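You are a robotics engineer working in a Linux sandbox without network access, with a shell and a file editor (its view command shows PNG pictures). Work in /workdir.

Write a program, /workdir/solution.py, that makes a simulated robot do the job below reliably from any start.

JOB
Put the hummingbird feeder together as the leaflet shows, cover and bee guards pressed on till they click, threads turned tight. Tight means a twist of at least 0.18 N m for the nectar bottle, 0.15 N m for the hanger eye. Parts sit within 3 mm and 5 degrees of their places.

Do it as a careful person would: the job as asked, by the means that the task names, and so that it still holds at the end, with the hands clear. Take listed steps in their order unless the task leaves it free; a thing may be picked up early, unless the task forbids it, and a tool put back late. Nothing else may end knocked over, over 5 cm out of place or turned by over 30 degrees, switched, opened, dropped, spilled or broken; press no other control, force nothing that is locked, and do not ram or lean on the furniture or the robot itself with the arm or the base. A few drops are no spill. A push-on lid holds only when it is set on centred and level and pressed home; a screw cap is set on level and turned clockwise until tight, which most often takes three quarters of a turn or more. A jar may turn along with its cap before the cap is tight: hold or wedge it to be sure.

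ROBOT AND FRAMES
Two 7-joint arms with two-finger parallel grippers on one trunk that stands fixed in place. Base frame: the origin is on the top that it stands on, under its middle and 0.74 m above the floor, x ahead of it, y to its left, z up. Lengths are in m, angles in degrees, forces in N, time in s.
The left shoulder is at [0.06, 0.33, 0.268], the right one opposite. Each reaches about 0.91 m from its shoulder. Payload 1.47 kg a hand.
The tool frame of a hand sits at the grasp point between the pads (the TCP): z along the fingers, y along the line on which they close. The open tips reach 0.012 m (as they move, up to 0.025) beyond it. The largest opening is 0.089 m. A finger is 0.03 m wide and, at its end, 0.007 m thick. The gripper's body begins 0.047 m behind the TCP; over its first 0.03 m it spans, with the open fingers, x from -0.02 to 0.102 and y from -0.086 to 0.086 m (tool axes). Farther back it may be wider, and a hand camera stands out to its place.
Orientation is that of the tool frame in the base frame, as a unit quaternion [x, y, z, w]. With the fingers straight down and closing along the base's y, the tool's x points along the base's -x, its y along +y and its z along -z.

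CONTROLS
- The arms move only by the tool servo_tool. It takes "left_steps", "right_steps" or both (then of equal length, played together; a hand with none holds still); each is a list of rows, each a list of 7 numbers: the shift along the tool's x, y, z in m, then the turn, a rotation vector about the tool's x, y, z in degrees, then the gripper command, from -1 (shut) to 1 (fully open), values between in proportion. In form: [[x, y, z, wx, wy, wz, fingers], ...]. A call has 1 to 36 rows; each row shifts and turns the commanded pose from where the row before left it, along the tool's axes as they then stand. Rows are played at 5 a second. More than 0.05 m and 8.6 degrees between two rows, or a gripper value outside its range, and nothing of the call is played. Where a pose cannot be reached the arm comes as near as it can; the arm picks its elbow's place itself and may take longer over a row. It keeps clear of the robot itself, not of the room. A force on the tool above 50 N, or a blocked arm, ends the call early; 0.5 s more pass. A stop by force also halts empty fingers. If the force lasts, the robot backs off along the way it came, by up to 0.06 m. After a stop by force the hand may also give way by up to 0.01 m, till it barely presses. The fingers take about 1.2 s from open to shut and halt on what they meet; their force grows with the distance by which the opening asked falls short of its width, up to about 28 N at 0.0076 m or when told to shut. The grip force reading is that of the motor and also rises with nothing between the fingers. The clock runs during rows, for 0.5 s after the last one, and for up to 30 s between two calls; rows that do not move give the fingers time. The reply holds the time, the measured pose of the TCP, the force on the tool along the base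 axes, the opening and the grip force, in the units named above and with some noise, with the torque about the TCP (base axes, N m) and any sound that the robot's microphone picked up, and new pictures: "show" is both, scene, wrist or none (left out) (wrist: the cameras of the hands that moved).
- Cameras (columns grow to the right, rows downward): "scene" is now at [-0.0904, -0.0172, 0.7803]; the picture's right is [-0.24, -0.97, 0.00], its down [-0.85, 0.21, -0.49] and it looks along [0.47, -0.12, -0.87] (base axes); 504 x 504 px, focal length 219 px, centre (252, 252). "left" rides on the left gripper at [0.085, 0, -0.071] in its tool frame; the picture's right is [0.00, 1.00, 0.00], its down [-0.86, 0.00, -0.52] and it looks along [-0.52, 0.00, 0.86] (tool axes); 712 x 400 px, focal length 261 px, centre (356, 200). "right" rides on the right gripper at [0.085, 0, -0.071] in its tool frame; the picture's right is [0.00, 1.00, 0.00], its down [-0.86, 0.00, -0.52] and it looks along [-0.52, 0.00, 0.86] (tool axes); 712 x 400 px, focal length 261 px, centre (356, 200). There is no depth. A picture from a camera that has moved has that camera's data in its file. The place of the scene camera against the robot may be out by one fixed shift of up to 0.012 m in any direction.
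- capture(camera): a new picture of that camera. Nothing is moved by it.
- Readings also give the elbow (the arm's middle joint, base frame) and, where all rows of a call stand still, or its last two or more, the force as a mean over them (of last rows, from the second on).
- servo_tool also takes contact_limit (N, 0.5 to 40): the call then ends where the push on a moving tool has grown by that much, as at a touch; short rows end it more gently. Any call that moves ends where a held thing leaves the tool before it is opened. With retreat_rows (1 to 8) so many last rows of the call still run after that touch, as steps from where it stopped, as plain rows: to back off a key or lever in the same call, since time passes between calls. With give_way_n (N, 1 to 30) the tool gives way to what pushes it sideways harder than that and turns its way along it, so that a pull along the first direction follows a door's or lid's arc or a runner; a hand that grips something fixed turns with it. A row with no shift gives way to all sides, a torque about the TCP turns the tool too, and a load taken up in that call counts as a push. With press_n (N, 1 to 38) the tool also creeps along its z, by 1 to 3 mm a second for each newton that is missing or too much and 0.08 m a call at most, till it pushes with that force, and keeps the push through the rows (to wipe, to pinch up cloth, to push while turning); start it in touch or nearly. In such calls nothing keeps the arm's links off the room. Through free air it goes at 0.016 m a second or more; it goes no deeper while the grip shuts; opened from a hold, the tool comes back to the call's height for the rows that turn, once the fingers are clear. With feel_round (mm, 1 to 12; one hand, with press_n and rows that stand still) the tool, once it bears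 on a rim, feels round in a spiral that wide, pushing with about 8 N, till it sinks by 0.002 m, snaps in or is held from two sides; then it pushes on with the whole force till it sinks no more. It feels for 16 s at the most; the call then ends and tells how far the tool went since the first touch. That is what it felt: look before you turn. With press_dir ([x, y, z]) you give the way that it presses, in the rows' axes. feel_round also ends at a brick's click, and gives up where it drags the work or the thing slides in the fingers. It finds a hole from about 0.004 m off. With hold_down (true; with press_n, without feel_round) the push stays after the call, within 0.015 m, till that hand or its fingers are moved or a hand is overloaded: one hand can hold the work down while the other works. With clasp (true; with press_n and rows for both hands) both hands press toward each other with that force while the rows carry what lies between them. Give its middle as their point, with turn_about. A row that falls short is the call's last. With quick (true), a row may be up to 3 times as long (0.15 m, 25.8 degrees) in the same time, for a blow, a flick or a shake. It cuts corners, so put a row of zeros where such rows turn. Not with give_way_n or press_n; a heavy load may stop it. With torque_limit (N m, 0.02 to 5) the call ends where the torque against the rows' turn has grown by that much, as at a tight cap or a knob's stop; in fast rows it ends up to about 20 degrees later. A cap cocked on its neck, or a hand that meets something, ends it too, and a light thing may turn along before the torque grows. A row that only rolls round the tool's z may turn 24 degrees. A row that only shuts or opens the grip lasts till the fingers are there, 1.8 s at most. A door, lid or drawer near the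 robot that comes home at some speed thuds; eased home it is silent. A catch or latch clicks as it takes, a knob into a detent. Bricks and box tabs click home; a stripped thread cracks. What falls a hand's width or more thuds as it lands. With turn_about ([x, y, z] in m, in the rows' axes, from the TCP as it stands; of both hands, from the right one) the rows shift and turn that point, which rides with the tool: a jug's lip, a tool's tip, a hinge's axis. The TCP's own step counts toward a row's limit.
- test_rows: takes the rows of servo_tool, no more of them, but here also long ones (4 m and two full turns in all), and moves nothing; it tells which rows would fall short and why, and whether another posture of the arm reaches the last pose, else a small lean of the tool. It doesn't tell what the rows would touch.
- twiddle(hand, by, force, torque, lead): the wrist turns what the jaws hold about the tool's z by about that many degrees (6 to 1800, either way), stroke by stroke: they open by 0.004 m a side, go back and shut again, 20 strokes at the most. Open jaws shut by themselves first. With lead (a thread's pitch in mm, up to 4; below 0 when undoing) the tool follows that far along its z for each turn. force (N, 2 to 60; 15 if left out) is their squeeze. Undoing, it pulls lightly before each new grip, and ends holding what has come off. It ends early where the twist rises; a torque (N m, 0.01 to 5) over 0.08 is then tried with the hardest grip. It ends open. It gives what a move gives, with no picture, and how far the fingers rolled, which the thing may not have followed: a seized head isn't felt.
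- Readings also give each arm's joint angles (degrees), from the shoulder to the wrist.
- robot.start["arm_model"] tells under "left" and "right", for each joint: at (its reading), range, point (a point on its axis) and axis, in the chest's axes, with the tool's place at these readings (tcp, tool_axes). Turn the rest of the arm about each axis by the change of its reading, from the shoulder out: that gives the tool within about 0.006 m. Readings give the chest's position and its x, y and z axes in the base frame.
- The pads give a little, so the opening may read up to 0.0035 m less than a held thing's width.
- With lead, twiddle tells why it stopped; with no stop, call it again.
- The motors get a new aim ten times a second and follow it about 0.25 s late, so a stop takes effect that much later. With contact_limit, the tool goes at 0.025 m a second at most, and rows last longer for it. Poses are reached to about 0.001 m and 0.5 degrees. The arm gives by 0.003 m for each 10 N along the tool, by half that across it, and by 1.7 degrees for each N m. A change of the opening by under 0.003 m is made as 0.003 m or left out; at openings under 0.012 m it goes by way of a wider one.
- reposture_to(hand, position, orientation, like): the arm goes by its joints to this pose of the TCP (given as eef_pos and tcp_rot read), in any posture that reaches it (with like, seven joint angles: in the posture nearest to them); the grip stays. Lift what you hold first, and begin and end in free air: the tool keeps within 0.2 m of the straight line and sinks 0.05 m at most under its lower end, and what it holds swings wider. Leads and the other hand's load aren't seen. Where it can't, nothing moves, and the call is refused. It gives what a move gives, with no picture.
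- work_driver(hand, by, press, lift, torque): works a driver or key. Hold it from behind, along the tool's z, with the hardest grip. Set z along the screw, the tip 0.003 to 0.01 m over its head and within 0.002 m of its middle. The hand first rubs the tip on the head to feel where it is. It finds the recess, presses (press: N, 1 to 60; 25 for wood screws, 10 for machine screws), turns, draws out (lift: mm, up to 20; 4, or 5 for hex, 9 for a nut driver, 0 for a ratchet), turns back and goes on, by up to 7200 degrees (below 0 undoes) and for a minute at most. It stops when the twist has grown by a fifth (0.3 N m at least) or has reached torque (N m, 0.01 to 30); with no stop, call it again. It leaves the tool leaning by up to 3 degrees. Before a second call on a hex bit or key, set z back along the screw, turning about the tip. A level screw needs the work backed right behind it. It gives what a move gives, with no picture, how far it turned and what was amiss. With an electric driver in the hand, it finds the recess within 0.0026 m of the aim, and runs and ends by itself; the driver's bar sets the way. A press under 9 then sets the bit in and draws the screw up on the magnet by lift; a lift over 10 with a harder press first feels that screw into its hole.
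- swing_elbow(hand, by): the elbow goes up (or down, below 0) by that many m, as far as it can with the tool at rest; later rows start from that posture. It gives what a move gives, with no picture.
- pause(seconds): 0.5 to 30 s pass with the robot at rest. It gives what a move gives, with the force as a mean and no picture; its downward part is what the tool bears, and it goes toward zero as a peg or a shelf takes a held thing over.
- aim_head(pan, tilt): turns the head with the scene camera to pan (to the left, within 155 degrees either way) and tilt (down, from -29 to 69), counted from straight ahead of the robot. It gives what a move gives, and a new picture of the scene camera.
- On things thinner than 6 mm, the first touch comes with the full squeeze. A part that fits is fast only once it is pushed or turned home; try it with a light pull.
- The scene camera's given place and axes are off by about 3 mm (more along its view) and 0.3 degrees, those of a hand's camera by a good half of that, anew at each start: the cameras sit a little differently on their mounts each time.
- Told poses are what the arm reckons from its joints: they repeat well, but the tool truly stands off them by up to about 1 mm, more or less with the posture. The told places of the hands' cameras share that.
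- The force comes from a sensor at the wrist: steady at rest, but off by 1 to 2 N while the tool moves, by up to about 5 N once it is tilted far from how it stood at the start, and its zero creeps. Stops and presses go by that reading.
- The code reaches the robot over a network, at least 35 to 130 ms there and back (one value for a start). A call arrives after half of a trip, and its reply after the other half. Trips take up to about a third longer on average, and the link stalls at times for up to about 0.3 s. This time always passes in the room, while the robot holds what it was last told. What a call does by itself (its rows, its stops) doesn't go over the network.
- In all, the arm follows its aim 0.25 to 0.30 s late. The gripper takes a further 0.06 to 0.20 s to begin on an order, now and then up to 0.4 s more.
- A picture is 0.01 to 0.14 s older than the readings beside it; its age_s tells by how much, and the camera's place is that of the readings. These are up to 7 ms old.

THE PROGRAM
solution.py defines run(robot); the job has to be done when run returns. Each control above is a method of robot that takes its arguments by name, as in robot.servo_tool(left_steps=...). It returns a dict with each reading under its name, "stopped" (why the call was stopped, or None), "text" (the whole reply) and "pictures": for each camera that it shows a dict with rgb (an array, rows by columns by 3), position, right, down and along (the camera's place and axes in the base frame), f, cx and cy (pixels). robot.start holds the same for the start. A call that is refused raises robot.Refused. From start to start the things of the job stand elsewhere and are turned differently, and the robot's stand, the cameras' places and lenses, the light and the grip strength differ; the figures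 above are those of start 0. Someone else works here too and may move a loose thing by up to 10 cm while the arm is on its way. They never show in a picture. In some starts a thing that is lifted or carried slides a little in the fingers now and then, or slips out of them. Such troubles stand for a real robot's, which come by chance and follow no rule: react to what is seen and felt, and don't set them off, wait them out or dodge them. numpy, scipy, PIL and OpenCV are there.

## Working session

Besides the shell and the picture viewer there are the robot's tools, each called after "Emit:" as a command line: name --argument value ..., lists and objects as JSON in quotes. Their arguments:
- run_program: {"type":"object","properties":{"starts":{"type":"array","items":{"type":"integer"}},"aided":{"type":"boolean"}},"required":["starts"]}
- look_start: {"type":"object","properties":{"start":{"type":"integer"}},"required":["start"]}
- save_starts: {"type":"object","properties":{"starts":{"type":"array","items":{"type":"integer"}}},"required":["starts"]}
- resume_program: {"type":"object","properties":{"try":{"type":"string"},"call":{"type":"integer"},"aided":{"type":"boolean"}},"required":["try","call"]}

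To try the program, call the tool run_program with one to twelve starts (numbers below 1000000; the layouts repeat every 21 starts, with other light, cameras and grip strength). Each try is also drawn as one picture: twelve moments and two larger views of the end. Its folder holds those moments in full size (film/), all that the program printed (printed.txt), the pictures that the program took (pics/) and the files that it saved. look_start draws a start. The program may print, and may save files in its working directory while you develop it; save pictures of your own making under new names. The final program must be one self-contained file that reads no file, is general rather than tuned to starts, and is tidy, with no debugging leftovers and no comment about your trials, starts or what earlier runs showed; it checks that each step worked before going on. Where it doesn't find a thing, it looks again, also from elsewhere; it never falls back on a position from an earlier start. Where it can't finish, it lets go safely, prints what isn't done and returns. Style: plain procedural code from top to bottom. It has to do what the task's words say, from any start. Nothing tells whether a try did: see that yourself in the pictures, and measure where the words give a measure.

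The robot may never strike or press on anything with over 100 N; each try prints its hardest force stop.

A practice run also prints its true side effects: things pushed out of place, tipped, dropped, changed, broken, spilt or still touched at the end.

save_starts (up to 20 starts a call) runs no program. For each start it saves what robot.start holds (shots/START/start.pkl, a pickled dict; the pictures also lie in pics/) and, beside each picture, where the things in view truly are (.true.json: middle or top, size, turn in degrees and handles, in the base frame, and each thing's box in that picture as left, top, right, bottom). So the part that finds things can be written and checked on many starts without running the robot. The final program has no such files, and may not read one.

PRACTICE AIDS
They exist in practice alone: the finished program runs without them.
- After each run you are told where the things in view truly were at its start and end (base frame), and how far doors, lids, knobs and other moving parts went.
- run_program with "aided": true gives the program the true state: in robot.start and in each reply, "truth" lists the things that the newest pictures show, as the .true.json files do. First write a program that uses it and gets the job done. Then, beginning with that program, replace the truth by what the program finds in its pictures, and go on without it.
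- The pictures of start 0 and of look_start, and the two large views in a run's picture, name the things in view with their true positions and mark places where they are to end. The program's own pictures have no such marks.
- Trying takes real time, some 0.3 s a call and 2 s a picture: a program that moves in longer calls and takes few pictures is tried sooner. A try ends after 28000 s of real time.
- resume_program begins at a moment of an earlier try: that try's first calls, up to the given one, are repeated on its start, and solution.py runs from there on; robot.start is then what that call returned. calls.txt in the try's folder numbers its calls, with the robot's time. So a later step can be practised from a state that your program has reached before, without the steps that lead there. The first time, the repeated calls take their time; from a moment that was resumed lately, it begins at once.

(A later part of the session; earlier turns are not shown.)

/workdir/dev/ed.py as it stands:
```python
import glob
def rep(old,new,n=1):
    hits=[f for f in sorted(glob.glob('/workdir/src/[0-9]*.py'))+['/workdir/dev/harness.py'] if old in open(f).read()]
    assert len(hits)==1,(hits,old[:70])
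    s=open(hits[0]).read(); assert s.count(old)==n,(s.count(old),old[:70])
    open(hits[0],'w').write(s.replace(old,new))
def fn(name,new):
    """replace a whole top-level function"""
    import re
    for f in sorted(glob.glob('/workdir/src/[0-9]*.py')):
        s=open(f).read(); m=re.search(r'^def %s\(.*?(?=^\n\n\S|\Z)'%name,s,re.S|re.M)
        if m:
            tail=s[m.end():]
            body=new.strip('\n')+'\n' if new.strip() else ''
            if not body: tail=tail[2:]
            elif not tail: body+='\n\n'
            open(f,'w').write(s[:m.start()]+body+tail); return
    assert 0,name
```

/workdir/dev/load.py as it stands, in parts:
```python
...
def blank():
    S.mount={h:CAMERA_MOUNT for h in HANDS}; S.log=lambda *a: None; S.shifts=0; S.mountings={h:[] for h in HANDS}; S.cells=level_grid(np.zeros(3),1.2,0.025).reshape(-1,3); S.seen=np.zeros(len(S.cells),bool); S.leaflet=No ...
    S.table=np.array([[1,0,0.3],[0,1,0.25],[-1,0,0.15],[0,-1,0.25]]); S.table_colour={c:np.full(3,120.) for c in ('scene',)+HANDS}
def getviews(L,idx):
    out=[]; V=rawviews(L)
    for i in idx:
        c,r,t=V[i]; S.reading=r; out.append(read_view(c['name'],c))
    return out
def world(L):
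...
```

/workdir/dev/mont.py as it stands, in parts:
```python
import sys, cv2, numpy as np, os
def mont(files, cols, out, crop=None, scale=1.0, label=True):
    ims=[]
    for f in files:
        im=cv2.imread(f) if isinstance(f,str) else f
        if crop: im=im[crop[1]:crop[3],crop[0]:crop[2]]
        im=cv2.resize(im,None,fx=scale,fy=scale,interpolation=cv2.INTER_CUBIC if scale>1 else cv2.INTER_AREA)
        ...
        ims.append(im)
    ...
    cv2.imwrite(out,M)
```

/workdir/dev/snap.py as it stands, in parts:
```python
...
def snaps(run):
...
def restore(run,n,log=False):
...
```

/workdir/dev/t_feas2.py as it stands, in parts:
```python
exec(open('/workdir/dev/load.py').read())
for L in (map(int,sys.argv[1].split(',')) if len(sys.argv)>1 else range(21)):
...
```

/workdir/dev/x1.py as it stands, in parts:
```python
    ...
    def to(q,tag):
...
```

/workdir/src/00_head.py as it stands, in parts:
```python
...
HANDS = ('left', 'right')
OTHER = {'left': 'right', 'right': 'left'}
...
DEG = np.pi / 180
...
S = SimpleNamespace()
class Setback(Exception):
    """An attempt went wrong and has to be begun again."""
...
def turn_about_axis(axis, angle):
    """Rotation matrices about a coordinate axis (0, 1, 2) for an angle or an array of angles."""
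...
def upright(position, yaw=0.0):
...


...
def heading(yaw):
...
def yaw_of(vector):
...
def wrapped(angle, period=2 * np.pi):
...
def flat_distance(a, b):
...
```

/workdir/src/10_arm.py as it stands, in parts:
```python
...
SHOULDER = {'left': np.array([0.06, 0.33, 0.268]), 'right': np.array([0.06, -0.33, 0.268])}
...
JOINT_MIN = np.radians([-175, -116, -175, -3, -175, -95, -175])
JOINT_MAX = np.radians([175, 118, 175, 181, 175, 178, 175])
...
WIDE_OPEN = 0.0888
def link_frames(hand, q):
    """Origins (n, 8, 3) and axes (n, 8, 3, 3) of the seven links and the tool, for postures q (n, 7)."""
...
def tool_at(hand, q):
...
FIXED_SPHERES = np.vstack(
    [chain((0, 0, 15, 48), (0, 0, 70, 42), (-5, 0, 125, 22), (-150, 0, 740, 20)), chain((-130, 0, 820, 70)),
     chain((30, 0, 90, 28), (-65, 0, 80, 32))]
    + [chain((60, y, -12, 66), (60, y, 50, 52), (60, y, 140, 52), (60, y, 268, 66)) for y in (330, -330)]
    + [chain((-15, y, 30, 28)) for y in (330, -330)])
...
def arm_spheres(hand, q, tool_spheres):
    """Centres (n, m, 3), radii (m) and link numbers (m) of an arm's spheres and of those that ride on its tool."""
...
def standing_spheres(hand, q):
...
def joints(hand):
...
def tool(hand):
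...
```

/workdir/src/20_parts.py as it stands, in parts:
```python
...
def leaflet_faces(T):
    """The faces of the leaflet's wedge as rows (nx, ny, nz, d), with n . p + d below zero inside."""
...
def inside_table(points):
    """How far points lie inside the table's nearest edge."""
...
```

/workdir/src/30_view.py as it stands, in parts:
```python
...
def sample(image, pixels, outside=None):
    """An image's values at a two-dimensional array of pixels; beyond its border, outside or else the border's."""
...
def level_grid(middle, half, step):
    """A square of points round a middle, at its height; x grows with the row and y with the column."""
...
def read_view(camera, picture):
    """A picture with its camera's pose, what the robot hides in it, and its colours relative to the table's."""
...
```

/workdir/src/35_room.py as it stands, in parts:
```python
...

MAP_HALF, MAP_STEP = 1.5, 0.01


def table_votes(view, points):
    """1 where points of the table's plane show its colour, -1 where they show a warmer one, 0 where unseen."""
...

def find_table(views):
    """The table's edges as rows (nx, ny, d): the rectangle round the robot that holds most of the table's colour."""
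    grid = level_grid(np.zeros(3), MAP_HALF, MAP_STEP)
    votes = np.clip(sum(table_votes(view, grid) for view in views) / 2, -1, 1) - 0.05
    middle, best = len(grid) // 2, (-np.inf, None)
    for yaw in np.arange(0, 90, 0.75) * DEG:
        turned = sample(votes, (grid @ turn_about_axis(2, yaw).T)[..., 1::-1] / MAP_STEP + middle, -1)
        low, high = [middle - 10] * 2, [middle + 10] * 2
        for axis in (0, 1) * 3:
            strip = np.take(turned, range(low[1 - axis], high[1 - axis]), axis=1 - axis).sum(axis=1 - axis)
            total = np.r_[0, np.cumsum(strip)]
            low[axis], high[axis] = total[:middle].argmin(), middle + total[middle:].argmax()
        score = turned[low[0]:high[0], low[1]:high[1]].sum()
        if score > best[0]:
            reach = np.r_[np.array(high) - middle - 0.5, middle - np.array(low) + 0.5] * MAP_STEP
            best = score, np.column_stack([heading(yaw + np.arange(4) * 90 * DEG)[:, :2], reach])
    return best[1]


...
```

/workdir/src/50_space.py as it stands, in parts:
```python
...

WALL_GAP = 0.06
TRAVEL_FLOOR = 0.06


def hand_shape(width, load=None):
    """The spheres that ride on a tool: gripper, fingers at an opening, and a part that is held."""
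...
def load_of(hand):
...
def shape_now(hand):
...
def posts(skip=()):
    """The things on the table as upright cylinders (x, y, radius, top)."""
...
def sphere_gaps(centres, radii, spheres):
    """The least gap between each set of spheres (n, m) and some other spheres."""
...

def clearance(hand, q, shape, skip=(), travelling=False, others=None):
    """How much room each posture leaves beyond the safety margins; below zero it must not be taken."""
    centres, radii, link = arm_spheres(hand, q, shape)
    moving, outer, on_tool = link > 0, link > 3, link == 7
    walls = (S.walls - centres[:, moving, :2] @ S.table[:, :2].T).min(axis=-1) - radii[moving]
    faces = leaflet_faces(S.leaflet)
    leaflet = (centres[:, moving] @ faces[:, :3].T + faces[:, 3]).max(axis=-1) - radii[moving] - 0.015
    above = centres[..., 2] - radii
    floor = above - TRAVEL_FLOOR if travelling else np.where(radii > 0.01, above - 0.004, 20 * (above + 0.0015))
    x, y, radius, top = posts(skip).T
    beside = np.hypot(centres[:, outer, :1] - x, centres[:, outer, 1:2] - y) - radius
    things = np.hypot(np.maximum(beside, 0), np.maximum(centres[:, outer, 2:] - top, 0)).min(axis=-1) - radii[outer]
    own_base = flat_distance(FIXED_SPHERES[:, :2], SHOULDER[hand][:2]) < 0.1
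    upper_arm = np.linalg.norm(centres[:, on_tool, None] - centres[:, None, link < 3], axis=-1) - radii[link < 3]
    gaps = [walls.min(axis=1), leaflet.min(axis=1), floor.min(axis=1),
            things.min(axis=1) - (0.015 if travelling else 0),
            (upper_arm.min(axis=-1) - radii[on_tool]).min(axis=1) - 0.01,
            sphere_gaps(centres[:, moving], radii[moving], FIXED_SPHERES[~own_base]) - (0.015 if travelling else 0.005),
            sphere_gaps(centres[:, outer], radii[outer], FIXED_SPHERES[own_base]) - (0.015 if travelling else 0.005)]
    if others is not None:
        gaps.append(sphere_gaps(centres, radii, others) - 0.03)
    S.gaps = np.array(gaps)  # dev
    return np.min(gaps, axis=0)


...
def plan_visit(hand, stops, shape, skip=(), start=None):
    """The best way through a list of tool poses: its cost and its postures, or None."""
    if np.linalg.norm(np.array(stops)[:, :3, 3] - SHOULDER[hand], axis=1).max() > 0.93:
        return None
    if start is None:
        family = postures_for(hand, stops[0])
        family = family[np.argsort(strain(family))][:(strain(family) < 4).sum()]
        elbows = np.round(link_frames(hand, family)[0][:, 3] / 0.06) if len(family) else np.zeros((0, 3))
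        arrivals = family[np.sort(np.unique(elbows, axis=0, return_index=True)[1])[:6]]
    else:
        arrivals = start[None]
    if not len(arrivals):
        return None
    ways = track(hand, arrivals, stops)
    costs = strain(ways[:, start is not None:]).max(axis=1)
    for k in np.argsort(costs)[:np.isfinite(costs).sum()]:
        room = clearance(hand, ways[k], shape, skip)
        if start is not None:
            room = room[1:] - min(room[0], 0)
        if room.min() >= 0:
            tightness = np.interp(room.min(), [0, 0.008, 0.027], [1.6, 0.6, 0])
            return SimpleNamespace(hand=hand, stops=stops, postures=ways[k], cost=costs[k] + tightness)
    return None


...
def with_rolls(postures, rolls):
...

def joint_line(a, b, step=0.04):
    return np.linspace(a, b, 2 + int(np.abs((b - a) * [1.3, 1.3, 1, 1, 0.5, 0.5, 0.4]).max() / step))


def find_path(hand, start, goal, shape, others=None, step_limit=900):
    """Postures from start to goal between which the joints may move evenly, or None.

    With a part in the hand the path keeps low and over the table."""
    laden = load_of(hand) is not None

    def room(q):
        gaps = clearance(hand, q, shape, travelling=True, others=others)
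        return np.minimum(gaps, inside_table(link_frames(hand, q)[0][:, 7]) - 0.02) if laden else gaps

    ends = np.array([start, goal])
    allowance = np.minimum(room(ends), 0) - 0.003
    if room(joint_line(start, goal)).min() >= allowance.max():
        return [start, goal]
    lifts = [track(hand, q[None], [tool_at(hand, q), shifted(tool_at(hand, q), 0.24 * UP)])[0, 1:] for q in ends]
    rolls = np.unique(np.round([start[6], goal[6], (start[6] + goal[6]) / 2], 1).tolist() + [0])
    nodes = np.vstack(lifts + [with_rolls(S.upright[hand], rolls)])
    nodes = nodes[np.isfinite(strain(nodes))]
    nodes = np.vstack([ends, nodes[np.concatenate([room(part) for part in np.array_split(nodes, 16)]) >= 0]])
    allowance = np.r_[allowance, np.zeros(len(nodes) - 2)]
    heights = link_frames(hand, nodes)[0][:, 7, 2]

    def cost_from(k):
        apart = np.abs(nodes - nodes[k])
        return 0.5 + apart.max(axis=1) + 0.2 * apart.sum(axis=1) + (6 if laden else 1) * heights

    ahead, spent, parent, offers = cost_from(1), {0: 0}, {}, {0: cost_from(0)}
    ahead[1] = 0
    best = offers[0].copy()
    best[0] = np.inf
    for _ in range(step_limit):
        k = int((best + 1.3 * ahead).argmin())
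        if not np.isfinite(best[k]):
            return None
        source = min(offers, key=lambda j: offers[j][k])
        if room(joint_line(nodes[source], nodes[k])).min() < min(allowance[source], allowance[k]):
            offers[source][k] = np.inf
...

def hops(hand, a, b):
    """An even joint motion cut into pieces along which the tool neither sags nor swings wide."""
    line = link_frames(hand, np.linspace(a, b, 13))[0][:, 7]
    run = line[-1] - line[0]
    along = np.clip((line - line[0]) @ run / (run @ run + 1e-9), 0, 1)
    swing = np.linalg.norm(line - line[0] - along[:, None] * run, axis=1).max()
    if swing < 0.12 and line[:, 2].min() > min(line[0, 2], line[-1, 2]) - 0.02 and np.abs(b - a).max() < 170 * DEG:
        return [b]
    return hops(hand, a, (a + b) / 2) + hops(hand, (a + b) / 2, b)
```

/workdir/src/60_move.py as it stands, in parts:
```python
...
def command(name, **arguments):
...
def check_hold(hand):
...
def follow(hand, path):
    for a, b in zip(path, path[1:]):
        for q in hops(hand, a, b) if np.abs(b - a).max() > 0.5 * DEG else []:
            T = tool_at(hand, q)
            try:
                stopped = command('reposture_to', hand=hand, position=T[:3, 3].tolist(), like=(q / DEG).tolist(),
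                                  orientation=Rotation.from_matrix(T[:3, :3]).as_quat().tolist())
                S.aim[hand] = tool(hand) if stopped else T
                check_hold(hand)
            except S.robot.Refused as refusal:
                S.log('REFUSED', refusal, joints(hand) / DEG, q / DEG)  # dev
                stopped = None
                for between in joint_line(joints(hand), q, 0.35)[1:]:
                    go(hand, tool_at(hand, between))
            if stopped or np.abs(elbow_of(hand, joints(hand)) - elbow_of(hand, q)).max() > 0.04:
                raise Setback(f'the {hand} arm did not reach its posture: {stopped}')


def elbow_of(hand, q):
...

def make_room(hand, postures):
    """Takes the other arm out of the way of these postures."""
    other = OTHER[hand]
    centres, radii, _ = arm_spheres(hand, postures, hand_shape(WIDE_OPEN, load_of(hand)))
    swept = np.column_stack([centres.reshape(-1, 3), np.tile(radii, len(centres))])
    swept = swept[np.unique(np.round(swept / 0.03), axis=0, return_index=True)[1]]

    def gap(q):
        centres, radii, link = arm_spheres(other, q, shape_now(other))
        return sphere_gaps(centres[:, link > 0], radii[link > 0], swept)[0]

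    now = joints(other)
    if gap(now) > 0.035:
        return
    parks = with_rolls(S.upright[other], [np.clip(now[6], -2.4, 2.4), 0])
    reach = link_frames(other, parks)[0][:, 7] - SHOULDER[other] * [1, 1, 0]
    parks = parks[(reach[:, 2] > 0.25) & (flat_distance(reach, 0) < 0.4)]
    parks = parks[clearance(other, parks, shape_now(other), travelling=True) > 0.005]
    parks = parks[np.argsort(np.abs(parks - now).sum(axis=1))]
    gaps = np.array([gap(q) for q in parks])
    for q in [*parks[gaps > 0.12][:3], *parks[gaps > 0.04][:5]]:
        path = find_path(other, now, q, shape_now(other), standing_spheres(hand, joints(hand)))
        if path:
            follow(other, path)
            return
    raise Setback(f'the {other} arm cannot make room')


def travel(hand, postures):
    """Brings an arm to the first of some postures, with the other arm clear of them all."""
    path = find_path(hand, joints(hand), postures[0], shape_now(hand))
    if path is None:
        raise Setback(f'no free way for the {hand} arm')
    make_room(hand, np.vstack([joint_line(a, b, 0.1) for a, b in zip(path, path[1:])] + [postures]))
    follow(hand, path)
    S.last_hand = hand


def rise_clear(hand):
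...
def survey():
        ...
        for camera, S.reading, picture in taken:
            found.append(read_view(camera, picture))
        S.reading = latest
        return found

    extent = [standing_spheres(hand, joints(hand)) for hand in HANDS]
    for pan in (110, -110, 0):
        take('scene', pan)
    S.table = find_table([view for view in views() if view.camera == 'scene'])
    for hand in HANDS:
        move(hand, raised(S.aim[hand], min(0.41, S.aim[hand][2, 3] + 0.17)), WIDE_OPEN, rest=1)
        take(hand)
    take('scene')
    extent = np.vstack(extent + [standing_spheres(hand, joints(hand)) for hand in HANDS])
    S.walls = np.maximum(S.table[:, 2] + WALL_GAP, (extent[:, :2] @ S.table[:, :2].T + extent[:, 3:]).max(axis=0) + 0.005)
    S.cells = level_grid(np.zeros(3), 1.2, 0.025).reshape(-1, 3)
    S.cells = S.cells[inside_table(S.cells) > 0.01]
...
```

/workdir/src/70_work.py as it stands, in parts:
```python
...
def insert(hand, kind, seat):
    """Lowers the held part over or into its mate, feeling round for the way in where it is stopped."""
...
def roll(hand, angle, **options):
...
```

View /workdir/tmp/m.png

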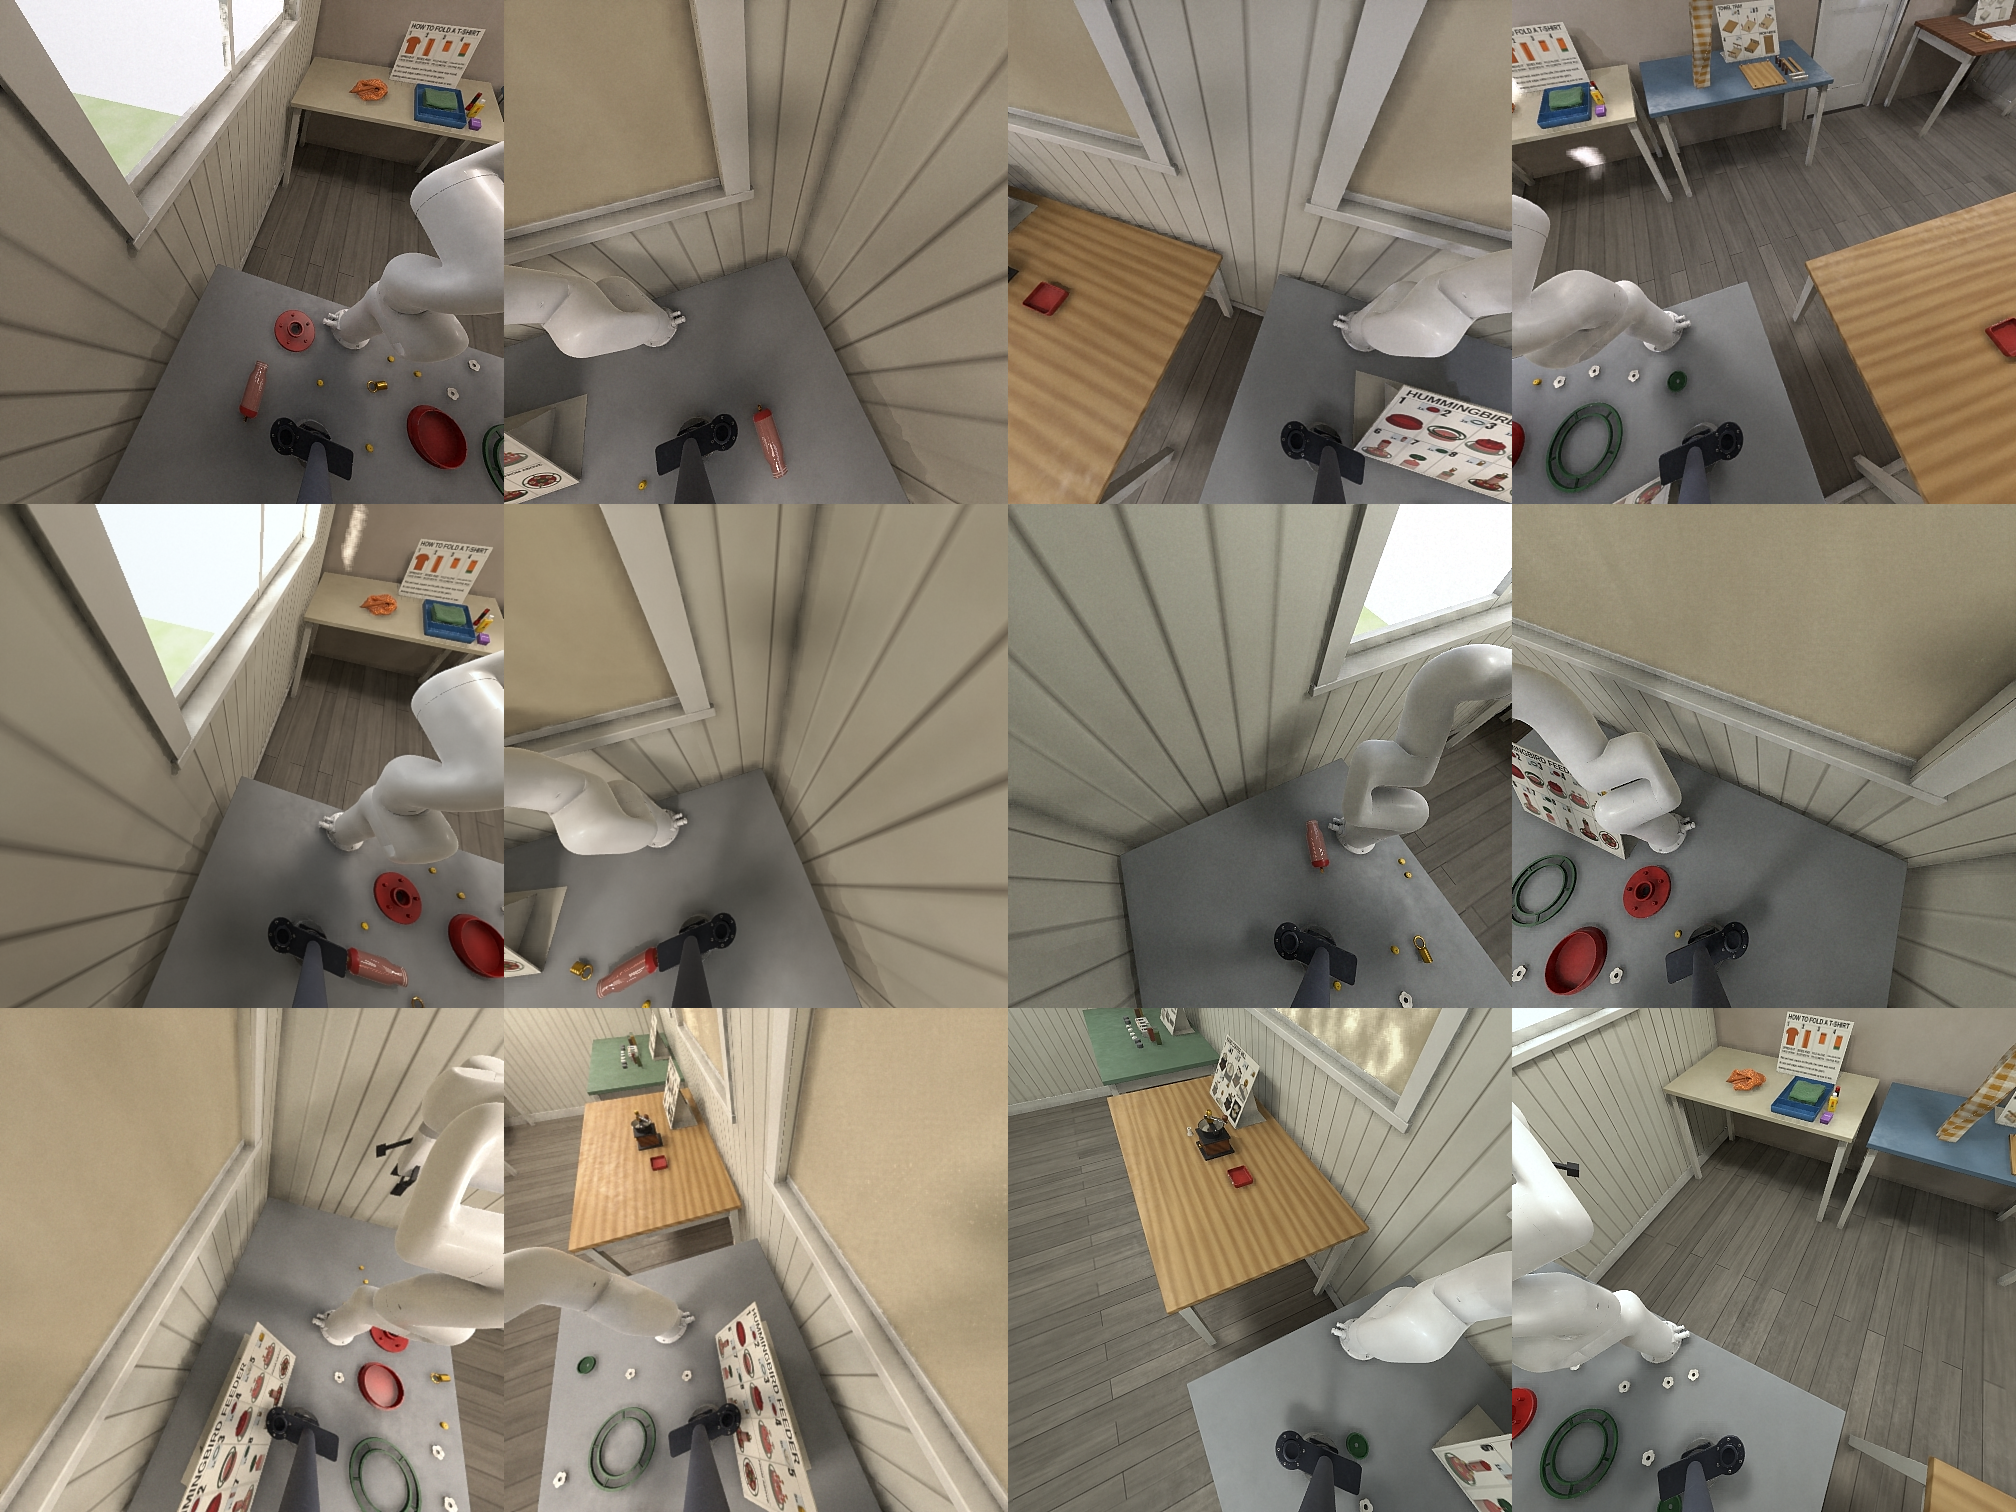

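```bash
cd /workdir; grep -h "END cpu" runs/019*/log.txt | tr '\n' ';'; echo; for d in runs/019_* runs/017*; do grep -B2 "true-believed load" $d/log.txt | awk -v d=$d '/ load /&&!/true/{l=$0} /true-believed load/{t=$NF; if (t+0>4 && l !~ /ring|bottle|eye/) print d, l, "|", $8,$9,$10,$11; else if (t+0>16) print d,l,"|",$8,$9,$10,$11}' | cut -c1-200; done; grep -H -E "WIDTH|left the tool" runs/019*/log.txt | cut -c1-160 | head -40
```

```text
 208.4 c156 p39 END cpu 21.6; 173.0 c123 p27 END cpu 13.0; 189.1 c115 p24 END cpu 30.2; 297.1 c185 p34 END cpu 35.7; 459.7 c317 p49 END cpu 67.1; 850.4 c552 p70 END cpu 30.9; 828.4 c479 p64 END cpu 129.9; 223.8 c136 p26 END cpu 46.3; 528.1 c349 p52 END cpu 60.6; 858.2 c573 p73 END cpu 31.5; 175.8 c100 p21 END cpu 38.7; 879.6 c575 p70 END cpu 50.6;
runs/019_start95  724.6 c481 p65 load eye [2.88,0.09,-2.07] [0.,-7.27,-0.] 0.542 | [1.51,0.15,0.62] tilt 98 
runs/019_start93/log.txt: 667.7 c453 p63 STOP reposture_to stopped (left hand): the held thing left the tool; the commanded pose is now the measured one
runs/019_start93/log.txt: 667.7 c453 p63 WIDTH reposture_to 52.8 21.3
runs/019_start93/log.txt: 848.3 c565 p72 WIDTH servo_tool 4.7 22.0
runs/019_start93/log.txt: 849.3 c566 p72 WIDTH servo_tool 22.0 4.7
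```

```bash
cd /workdir
python - <<'EOF'
import sys; sys.path.insert(0,'dev')
from ed import *
rep("MAP_HALF, MAP_STEP = 1.5, 0.01\n","MAP_HALF, MAP_STEP = 1.5, 0.01\nTABLE_SIZE = np.array([1.48, 0.83])\n")
fn('find_table','''
def find_table(views):
    """The table's edges as rows (nx, ny, d), short and long by turns: where its rectangle covers most of its colour."""
    grid = level_grid(np.zeros(3), MAP_HALF, MAP_STEP)
    votes = np.clip(sum(table_votes(view, grid) for view in views) / 2, -1, 1)
    holds_robot = (np.abs(grid[..., :2]) < TABLE_SIZE / 2 - 0.1).all(axis=-1)
    fits = []
    for yaw in np.arange(0, 180, 0.75) * DEG:
        turned = sample(votes, (grid @ turn_about_axis(2, yaw).T)[..., 1::-1] / MAP_STEP + len(grid) // 2, -1)
        covered = ndimage.uniform_filter(turned, 2 * np.round(TABLE_SIZE / 2 / MAP_STEP) + 1)[holds_robot]
        fits.append((covered.max(), yaw, grid[holds_robot][covered.argmax(), :2]))
    _, yaw, middle = max(fits, key=lambda fit: fit[0])
    reach = np.r_[TABLE_SIZE / 2 + middle, TABLE_SIZE / 2 - middle]
    return np.column_stack([heading(yaw + np.arange(4) * 90 * DEG)[:, :2], reach])
''')
EOF
cat > dev/t.py <<'EOF'
exec(open('/workdir/dev/snap.py').read())
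OLD=pickle.load(open('/workdir/tmp/room.pkl','rb')); NEW={}
def cmp(t,o):
    k=np.argmax(o[:,:2]@t[0,:2]); o=np.roll(o,-k,0); return 'dyaw %.1f'%(wrapped(yaw_of(t[0])-yaw_of(o[0]))/DEG), (t[:,2]-o[:,2])*100
for L in range(21):
    blank(); V=getviews(L,(0,3,4,5)); t0=time.time(); t=find_table(V); dt=time.time()-t0
    S.table=t; t2=find_table(getviews(L,range(9)))
    NEW[L]=(t2,OLD[L][1]); print(L,*cmp(t,OLD[L][0]),'all',*cmp(t2,t),'%.1f'%dt)
for s in range(84,96):
    run='019_start%d'%s; r,sn=snaps(run); V=[]
    for n in (1,2,3):
        v=restore(run,n); V.append(v)
    import json
    j=json.load(open(r+'/pics/000_scene.json')); S.reading=sn[0]['reading']
    pic=dict(j); pic['rgb']=cv2.imread(r+'/pics/000_scene.png')[...,::-1].copy()
    try: V.append(read_view('scene',pic))
    except Exception as e: print(e,j.keys())
    print(s,*cmp(find_table(V),NEW[s%21][0]))
pickle.dump(NEW,open('/workdir/tmp/room2.pkl','wb'))
EOF
cd dev; python t.py
```

```text
0 dyaw 0.0 [-0.5  0.  -0.5 -1. ] all dyaw 0.0 [0. 0. 0. 0.] 0.4
1 dyaw 0.0 [-0.5  0.   0.5 -0. ] all dyaw -0.8 [0. 0. 0. 0.] 0.4
2 dyaw 0.0 [-0.5 -1.  -0.5 -0. ] all dyaw 0.0 [0. 0. 0. 0.] 0.4
3 dyaw -0.8 [ 0.5 -1.  -0.5 -0. ] all dyaw 0.8 [-1.  1.  1. -1.] 0.4
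4 dyaw -0.8 [-0.5  0.  -0.5 -0. ] all dyaw 0.8 [0. 0. 0. 0.] 0.4
5 dyaw 0.0 [-1.5 -1.  -1.5 -1. ] all dyaw -0.8 [0. 0. 0. 0.] 0.4
6 dyaw -0.8 [-0.5  0.  -0.5 -0. ] all dyaw 0.0 [-1.  0.  1.  0.] 0.4
7 dyaw -0.8 [-0.5 -1.   0.5 -0. ] all dyaw 0.0 [0. 0. 0. 0.] 0.4
8 dyaw 0.0 [-0.5 -1.  -0.5 -0. ] all dyaw 0.0 [0. 0. 0. 0.] 0.4
9 dyaw 0.0 [ 0.5  0.  -0.5 -0. ] all dyaw 0.0 [0. 0. 0. 0.] 0.4
10 dyaw 0.0 [-0.5  0.  -0.5 -0. ] all dyaw 0.0 [0. 0. 0. 0.] 0.4
11 dyaw 0.0 [ 0.5 -1.  -0.5 -0. ] all dyaw 0.0 [ 0.  1.  0. -1.] 0.4
12 dyaw 0.0 [-1.5 -1.  -0.5 -1. ] all dyaw 0.0 [ 1.  0. -1.  0.] 0.4
13 dyaw 0.0 [-0.5 -1.  -0.5 -0. ] all dyaw 0.0 [ 0.  1.  0. -1.] 0.4
14 dyaw 0.0 [-0.5 -1.  -1.5 -0. ] all dyaw 0.0 [0. 0. 0. 0.] 0.4
15 dyaw -0.8 [-0.5 -1.   0.5 -0. ] all dyaw 0.0 [0. 0. 0. 0.] 0.4
16 dyaw 0.0 [ 3.5 -1.   0.5 -0. ] all dyaw 0.0 [ 1.  1. -1. -1.] 0.4
17 dyaw 0.0 [-0.5  0.  -0.5 -0. ] all dyaw 0.0 [0. 0. 0. 0.] 0.4
18 dyaw 0.0 [-0.5 -1.  -1.5 -1. ] all dyaw 0.0 [0. 0. 0. 0.] 0.4
19 dyaw -0.8 [-0.5 -1.   0.5 -0. ] all dyaw -0.8 [0. 0. 0. 0.] 0.5
20 dyaw 0.0 [-1.5  0.  -0.5 -1. ] all dyaw 0.0 [0. 0. 0. 0.] 0.5
84 dyaw 0.0 [-1.  0.  1.  0.]
85 dyaw 0.8 [ 2.  0. -2.  0.]
86 dyaw 0.0 [ 0.  1.  0. -1.]
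87 dyaw -0.8 [-1.  0.  1.  0.]
88 dyaw -0.8 [-1.  0.  1.  0.]
89 dyaw 0.8 [ 2.  1. -2. -1.]
90 dyaw 0.8 [-1.  0.  1.  0.]
91 dyaw 0.8 [ 0. -1.  0.  1.]
92 dyaw 0.0 [ 0. -1.  0.  1.]
93 dyaw 0.0 [ 3.  0. -3.  0.]
94 dyaw 0.0 [ 3.  1. -3. -1.]
95 dyaw 0.0 [ 0.  1.  0. -1.]
```

```bash
cd /workdir; cp tmp/room2.pkl tmp/room.pkl; python - <<'EOF'
import sys; sys.path.insert(0,'dev')
from ed import *
rep("WALL_GAP = 0.06\n","SILL_HEIGHT = 0.37\n")
rep("""    walls = (S.walls - centres[:, moving, :2] @ S.table[:, :2].T).min(axis=-1) - radii[moving]
""","""    walls = wall_gaps(centres[:, moving]) - radii[moving]
""")
rep('''def clearance(hand''','''def wall_gaps(points):
    """How far points are from the walls that may stand by the table's ends, and from the window behind the leaflet."""
    inside = S.table[:, 2] - points[..., :2] @ S.table[:, :2].T
    back = 1 + 2 * np.argmin(S.table[1::2, 2] - S.table[1::2, :2] @ S.leaflet[:2, 3])
    off_sill = np.maximum(np.abs(points[..., 2] - SILL_HEIGHT) - 0.03, 0)
    sill = np.hypot(np.maximum(inside[..., back] - 0.005, 0), off_sill)
    return np.minimum(sill, (inside + np.roll([0.02, 0.05, 0.35, 0.05], back)).min(axis=-1))


def clearance(hand''')
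s=open('dev/load.py').read()
import re
s=re.sub(r"    sp=np.vstack.*\n    S.walls=.*\n","",s); open('dev/load.py','w').write(s)
EOF
cat > dev/t.py <<'EOF'
from load import *
for L in range(21):
    world(L); out=[]
    for i in (0,8):
        S.reading=rawviews(L)[i][1]
        for h in HANDS:
            clearance(h,joints(h),shape_now(h),travelling=True); out.append(S.gaps[[0,1,5],0].round(2))
    ok=[]
    for h in HANDS:
        ok.append((clearance(h,S.upright[h],shape_now(h),travelling=True)>0).sum())
    print(L,*out,ok)
EOF
cd dev; python t.py
```

```text
0 [0.06 0.03 0.18] [0.26 0.34 0.19] [0.08 0.03 0.18] [0.26 0.34 0.23] [np.int64(90), np.int64(326)]
1 [0.13 0.47 0.19] [0.15 0.01 0.26] [0.16 0.5  0.19] [0.18 0.02 0.26] [np.int64(262), np.int64(263)]
2 [0.23 0.42 0.24] [0.05 0.13 0.18] [0.23 0.42 0.25] [0.05 0.21 0.18] [np.int64(384), np.int64(84)]
3 [0.12 0.08 0.18] [0.15 0.43 0.22] [0.12 0.14 0.18] [0.15 0.43 0.24] [np.int64(114), np.int64(428)]
4 [0.14 0.49 0.22] [0.1  0.02 0.25] [0.17 0.49 0.23] [0.11 0.03 0.26] [np.int64(329), np.int64(251)]
5 [0.08 0.44 0.2 ] [0.04 0.03 0.21] [0.11 0.44 0.2 ] [0.08 0.04 0.21] [np.int64(230), np.int64(232)]
6 [0.21 0.41 0.18] [0.19 0.04 0.18] [0.21 0.42 0.18] [0.19 0.04 0.2 ] [np.int64(284), np.int64(298)]
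7 [0.17 0.49 0.19] [0.12 0.05 0.21] [0.18 0.49 0.19] [0.17 0.05 0.21] [np.int64(265), np.int64(320)]
8 [0.17 0.3  0.2 ] [0.06 0.15 0.18] [0.17 0.3  0.21] [0.07 0.13 0.18] [np.int64(378), np.int64(81)]
9 [0.21 0.34 0.21] [0.06 0.11 0.18] [0.21 0.34 0.22] [0.06 0.19 0.18] [np.int64(391), np.int64(90)]
10 [0.18 0.3  0.2 ] [0.07 0.1  0.18] [0.18 0.3  0.21] [0.07 0.09 0.18] [np.int64(407), np.int64(92)]
11 [0.05 0.05 0.19] [0.22 0.37 0.13] [0.06 0.04 0.19] [0.23 0.38 0.18] [np.int64(89), np.int64(341)]
12 [0.12 0.22 0.23] [0.27 0.15 0.2 ] [0.12 0.22 0.26] [0.29 0.15 0.18] [np.int64(435), np.int64(310)]
13 [0.07 0.46 0.21] [0.06 0.07 0.2 ] [0.11 0.54 0.21] [0.09 0.08 0.21] [np.int64(288), np.int64(248)]
14 [0.12 0.36 0.19] [0.01 0.04 0.22] [0.14 0.44 0.19] [0.04 0.05 0.25] [np.int64(249), np.int64(255)]
15 [0.19 0.37 0.18] [0.06 0.07 0.22] [0.21 0.45 0.18] [0.11 0.05 0.22] [np.int64(262), np.int64(333)]
16 [0.21 0.42 0.18] [0.22 0.21 0.22] [0.21 0.41 0.18] [0.22 0.21 0.24] [np.int64(287), np.int64(424)]
17 [0.1  0.48 0.24] [0.08 0.04 0.21] [0.11 0.54 0.25] [0.1  0.04 0.21] [np.int64(290), np.int64(230)]
18 [0.12 0.45 0.2 ] [0.04 0.04 0.21] [0.15 0.45 0.2 ] [0.05 0.04 0.21] [np.int64(291), np.int64(241)]
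19 [0.13 0.42 0.22] [0.07 0.06 0.21] [0.15 0.5  0.22] [0.08 0.06 0.21] [np.int64(298), np.int64(255)]
20 [0.15 0.46 0.19] [0.1  0.02 0.23] [0.18 0.46 0.19] [0.13 0.03 0.24] [np.int64(261), np.int64(353)]
```

```bash
cd /workdir; python - <<'EOF'
import sys; sys.path.insert(0,'dev')
from ed import *
fn('clearance','''
def gaps_of(hand, q, shape, skip=(), travelling=False, others=None):
    """How much room each posture (row) leaves to each sort of obstacle (column), beyond the safety margins."""
    centres, radii, link = arm_spheres(hand, q, shape)
    moving, outer, on_tool, margin = link > 0, link > 3, link == 7, 0.015 if travelling else 0.0
    faces = leaflet_faces(S.leaflet)
    leaflet = (centres[:, moving] @ faces[:, :3].T + faces[:, 3]).max(axis=-1) - radii[moving] - 0.015
    above = centres[..., 2] - radii
    floor = above - TRAVEL_FLOOR if travelling else np.where(radii > 0.01, above - 0.004, 20 * (above + 0.0015))
    x, y, radius, top = posts(skip).T
    beside = np.hypot(centres[:, outer, :1] - x, centres[:, outer, 1:2] - y) - radius
    things = np.hypot(np.maximum(beside, 0), np.maximum(centres[:, outer, 2:] - top, 0)).min(axis=-1) - radii[outer]
    own_base = flat_distance(FIXED_SPHERES[:, :2], SHOULDER[hand][:2]) < 0.1
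    upper_arm = np.linalg.norm(centres[:, on_tool, None] - centres[:, None, link < 3], axis=-1) - radii[link < 3]
    gaps = [(wall_gaps(centres[:, moving]) - radii[moving]).min(axis=1), leaflet.min(axis=1), floor.min(axis=1),
            things.min(axis=1) - margin, (upper_arm.min(axis=-1) - radii[on_tool]).min(axis=1) - 0.01,
            sphere_gaps(centres[:, moving], radii[moving], FIXED_SPHERES[~own_base]) - max(margin, 0.005),
            sphere_gaps(centres[:, outer], radii[outer], FIXED_SPHERES[own_base]) - max(margin, 0.005)]
    return np.column_stack(gaps + ([] if others is None else [sphere_gaps(centres, radii, others) - 0.03]))


def clearance(hand, q, shape, skip=(), travelling=False):
    """The least room that each posture leaves; below zero it must not be taken."""
    return gaps_of(hand, q, shape, skip, travelling).min(axis=1)
''')
rep("""        room = clearance(hand, ways[k], shape, skip)
        if start is not None:
            room = room[1:] - min(room[0], 0)
""","""        room = gaps_of(hand, ways[k], shape, skip)
        if start is not None:
            room = room[1:] - np.minimum(room[0], 0)
""")
fn('joint_line','''
def joint_line(a, b, step=0.04):
    return np.linspace(a, b, 2 + int(np.abs((b - a) * JOINT_WEIGHT).max() / step))


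def along_path(path, step):
    return np.vstack([path[0]] + [joint_line(a, b, step)[1:] for a, b in zip(path, path[1:])])


def way_tester(hand, ends, keep_low):
    """A function that tells how far the even motion between two postures is free, and whether all of it is.

    Near the two ends of a journey the way may be as tight as it is there."""
    shape, others = shape_now(hand), standing_spheres(OTHER[hand], joints(OTHER[hand]))

    def gaps(q):
        room, place = gaps_of(hand, q, shape, travelling=True, others=others), link_frames(hand, q)[0][:, 7]
        return np.column_stack([room, inside_table(place) - 0.02, ceiling - place[:, 2]]) if keep_low else room

    def free_part(a, b):
        line = joint_line(a, b)
        for k in range(0, len(line), 20):
            q = line[k:k + 20]
            nearness = np.clip(2 - np.abs((q[:, None] - ends) * JOINT_WEIGHT).max(axis=-1) / 0.4, 0, 1)
            blocked = (gaps(q) < (nearness[..., None] * tightness).min(axis=1) - 0.002).any(axis=1)
            if blocked.any():
                return line[:k + blocked.argmax()], False
        return line, True

    ceiling = link_frames(hand, ends)[0][:, 7, 2].max() + 0.1
    tightness = np.minimum(gaps(ends), 0)
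    return free_part


def random_posture(hand, near):
    if S.random.random() < 0.5:
        q = near + S.random.normal(0, S.random.choice([0.15, 0.5, 1]), 7) / JOINT_WEIGHT
    else:
        q = np.r_[S.random.choice(S.upright[hand])[:6] + S.random.normal(0, 0.15, 6), near[6]]
    return np.clip(q, np.maximum(JOINT_MIN + 7 * DEG, [-9, -9, -9, 35 * DEG, -9, -9, -9]), JOINT_MAX - 7 * DEG)


def grow_path(hand, ends, free_part, rounds):
    """Grows trees of free motions from both ends until they meet; gives the path through them, or None."""
    trees = [[[q]] for q in ends]

    def grow(tree, aim):
        branch = tree[np.linalg.norm((np.array([path[-1] for path in tree]) - aim) * JOINT_WEIGHT, axis=1).argmin()]
        line, whole = free_part(branch[-1], aim)
        tree += [branch + [q] for q in line[:0 if whole else 2:-7][::-1]]
        return whole

    for _ in range(rounds):
        small, large = sorted(trees, key=len)
        size = len(small)
        grow(small, random_posture(hand, small[S.random.integers(size)][-1]))
        if len(small) > size and grow(large, small[-1][-1]):
            return np.array(trees[0][-1] + trees[1][-1][-2::-1])
    return None


def straightened(path, free_part):
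    """A path with its corners cut and with no joint moving more than it has to."""
    for _ in range(4):
        dense, k = along_path(path[::-1], 0.35), 0
        path = [dense[0]]
        while k < len(dense) - 1:
            k = next(j for j in range(len(dense) - 1, k, -1) if j == k + 1 or free_part(dense[k], dense[j])[1])
            path.append(dense[k])
        path = np.array(path)
        gone = np.r_[0, np.linalg.norm(np.diff(path, axis=0), axis=1).cumsum()]
        for joint in range(7):
            even = path.copy()
            even[:, joint] = np.interp(gone, gone[[0, -1]], path[[0, -1], joint])
            if all(free_part(a, b)[1] for a, b in zip(even, even[1:])):
                path = even
    return path
''')
fn('find_path','''
def find_path(hand, goal):
    """Postures from the present one to a goal between which the joints may move evenly, or None.

    With a part in the hand the path keeps low and over the table where it can."""
    ends = np.array([joints(hand), goal])
    for keep_low in (True, False)[load_of(hand) is None:]:
        free_part = way_tester(hand, ends, keep_low)
        if free_part(*ends)[1]:
            return ends
        path = grow_path(hand, ends, free_part, 500)
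        if path is not None:
            return straightened(path, free_part)
    return None
''')
fn('hops','''
def hops(hand, a, b):
    """An even joint motion cut into pieces along which the tool neither sags, swings wide nor tips its load far."""
    places, axes = (frames[:, 7] for frames in link_frames(hand, np.linspace(a, b, 13)))
    run = places[-1] - places[0]
    along = np.clip((places - places[0]) @ run / (run @ run + 1e-9), 0, 1)
    swing = np.linalg.norm(places - places[0] - along[:, None] * run, axis=1).max()
    sag = places[[0, -1], 2].min() - places[:, 2].min()
    tips = load_of(hand) is not None and (axes[:, 2] @ axes[0, 2]).min() < np.cos(35 * DEG)
    if swing < 0.12 and sag < 0.02 and not tips and np.abs(b - a).max() < 170 * DEG:
        return [b]
    return hops(hand, a, (a + b) / 2) + hops(hand, (a + b) / 2, b)
''')
rep("TRAVEL_FLOOR = 0.06\n","TRAVEL_FLOOR = 0.06\nJOINT_WEIGHT = np.array([1.3, 1.3, 1, 1, 0.5, 0.5, 0.4])\n")
fn('follow','''
def hop_to(hand, q, halvings=2):
    """Takes an arm to a posture by its joints, in shorter hops if the robot will not do it in one."""
    T = tool_at(hand, q)
    try:
        stopped = command('reposture_to', hand=hand, position=T[:3, 3].tolist(), like=(q / DEG).tolist(),
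                          orientation=Rotation.from_matrix(T[:3, :3]).as_quat().tolist())
    except S.robot.Refused as refusal:
        S.log('REFUSED', refusal, joints(hand) / DEG, q / DEG)  # dev
        if not halvings:
            raise Setback(f'the {hand} arm may not go that way: {refusal}')
        for goal in ((joints(hand) + q) / 2, q):
            hop_to(hand, goal, halvings - 1)
        return
    S.aim[hand] = tool(hand) if stopped else T
    check_hold(hand)
    if stopped or np.abs(elbow_of(hand, joints(hand)) - elbow_of(hand, q)).max() > 0.04:
        raise Setback(f'the {hand} arm did not reach its posture: {stopped}')


def follow(hand, path):
    for a, b in zip(path, path[1:]):
        if np.abs(b - a).max() > 0.5 * DEG:
            for q in hops(hand, a, b):
                hop_to(hand, q)
''')
fn('make_room','''
def swept_spheres(hand, postures):
    centres, radii, _ = arm_spheres(hand, postures, hand_shape(WIDE_OPEN, load_of(hand)))
    swept = np.column_stack([centres.reshape(-1, 3), np.tile(radii, len(centres))])
    return swept[np.unique(np.round(swept / 0.025), axis=0, return_index=True)[1]]


def make_room(hand, postures):
    """Takes the other arm out of the way of these postures, and if it can of the straight way to them."""
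    other, now = OTHER[hand], joints(OTHER[hand])
    needed, wished = swept_spheres(hand, postures), swept_spheres(hand, joint_line(joints(hand), postures[0], 0.1))

    def gaps(q):
        centres, radii, link = arm_spheres(other, q, shape_now(other))
        return np.array([sphere_gaps(centres[:, link > 0], radii[link > 0], swept)[0] for swept in (needed, wished)])

    if gaps(now).min() > 0.035:
        return
    parks = with_rolls(S.upright[other], [np.clip(now[6], -2.4, 2.4), 0])
    reach = link_frames(other, parks)[0][:, 7] - SHOULDER[other] * [1, 1, 0]
    parks = parks[(reach[:, 2] > 0.25) & (flat_distance(reach, 0) < 0.5)]
    parks = np.vstack([now, parks[clearance(other, parks, shape_now(other), travelling=True) > 0.005]])
    room = np.array([gaps(q) for q in parks])
    merit = (np.interp(room, [-0.03, 0.04, 0.12], [0, 1, 1.4]) @ [2, 1] - 0.25 * np.abs(parks - now)[:, 0]
             - 0.05 * np.abs(parks - now).sum(axis=1))
    for k in [k for k in np.argsort(-merit) if room[k, 0] > 0.012][:4]:
        path = find_path(other, parks[k])
        if path is not None:
            follow(other, path)
            return
    raise Setback(f'the {other} arm cannot make room')
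''')
fn('travel','''
def travel(hand, postures):
    """Brings an arm to the first of some postures, with the other arm clear of them all."""
    make_room(hand, postures)
    path = find_path(hand, postures[0])
    if path is None:
        raise Setback(f'no free way for the {hand} arm')
    follow(hand, path)
    S.last_hand = hand
''')
EOF
```

```text
(no output)
```

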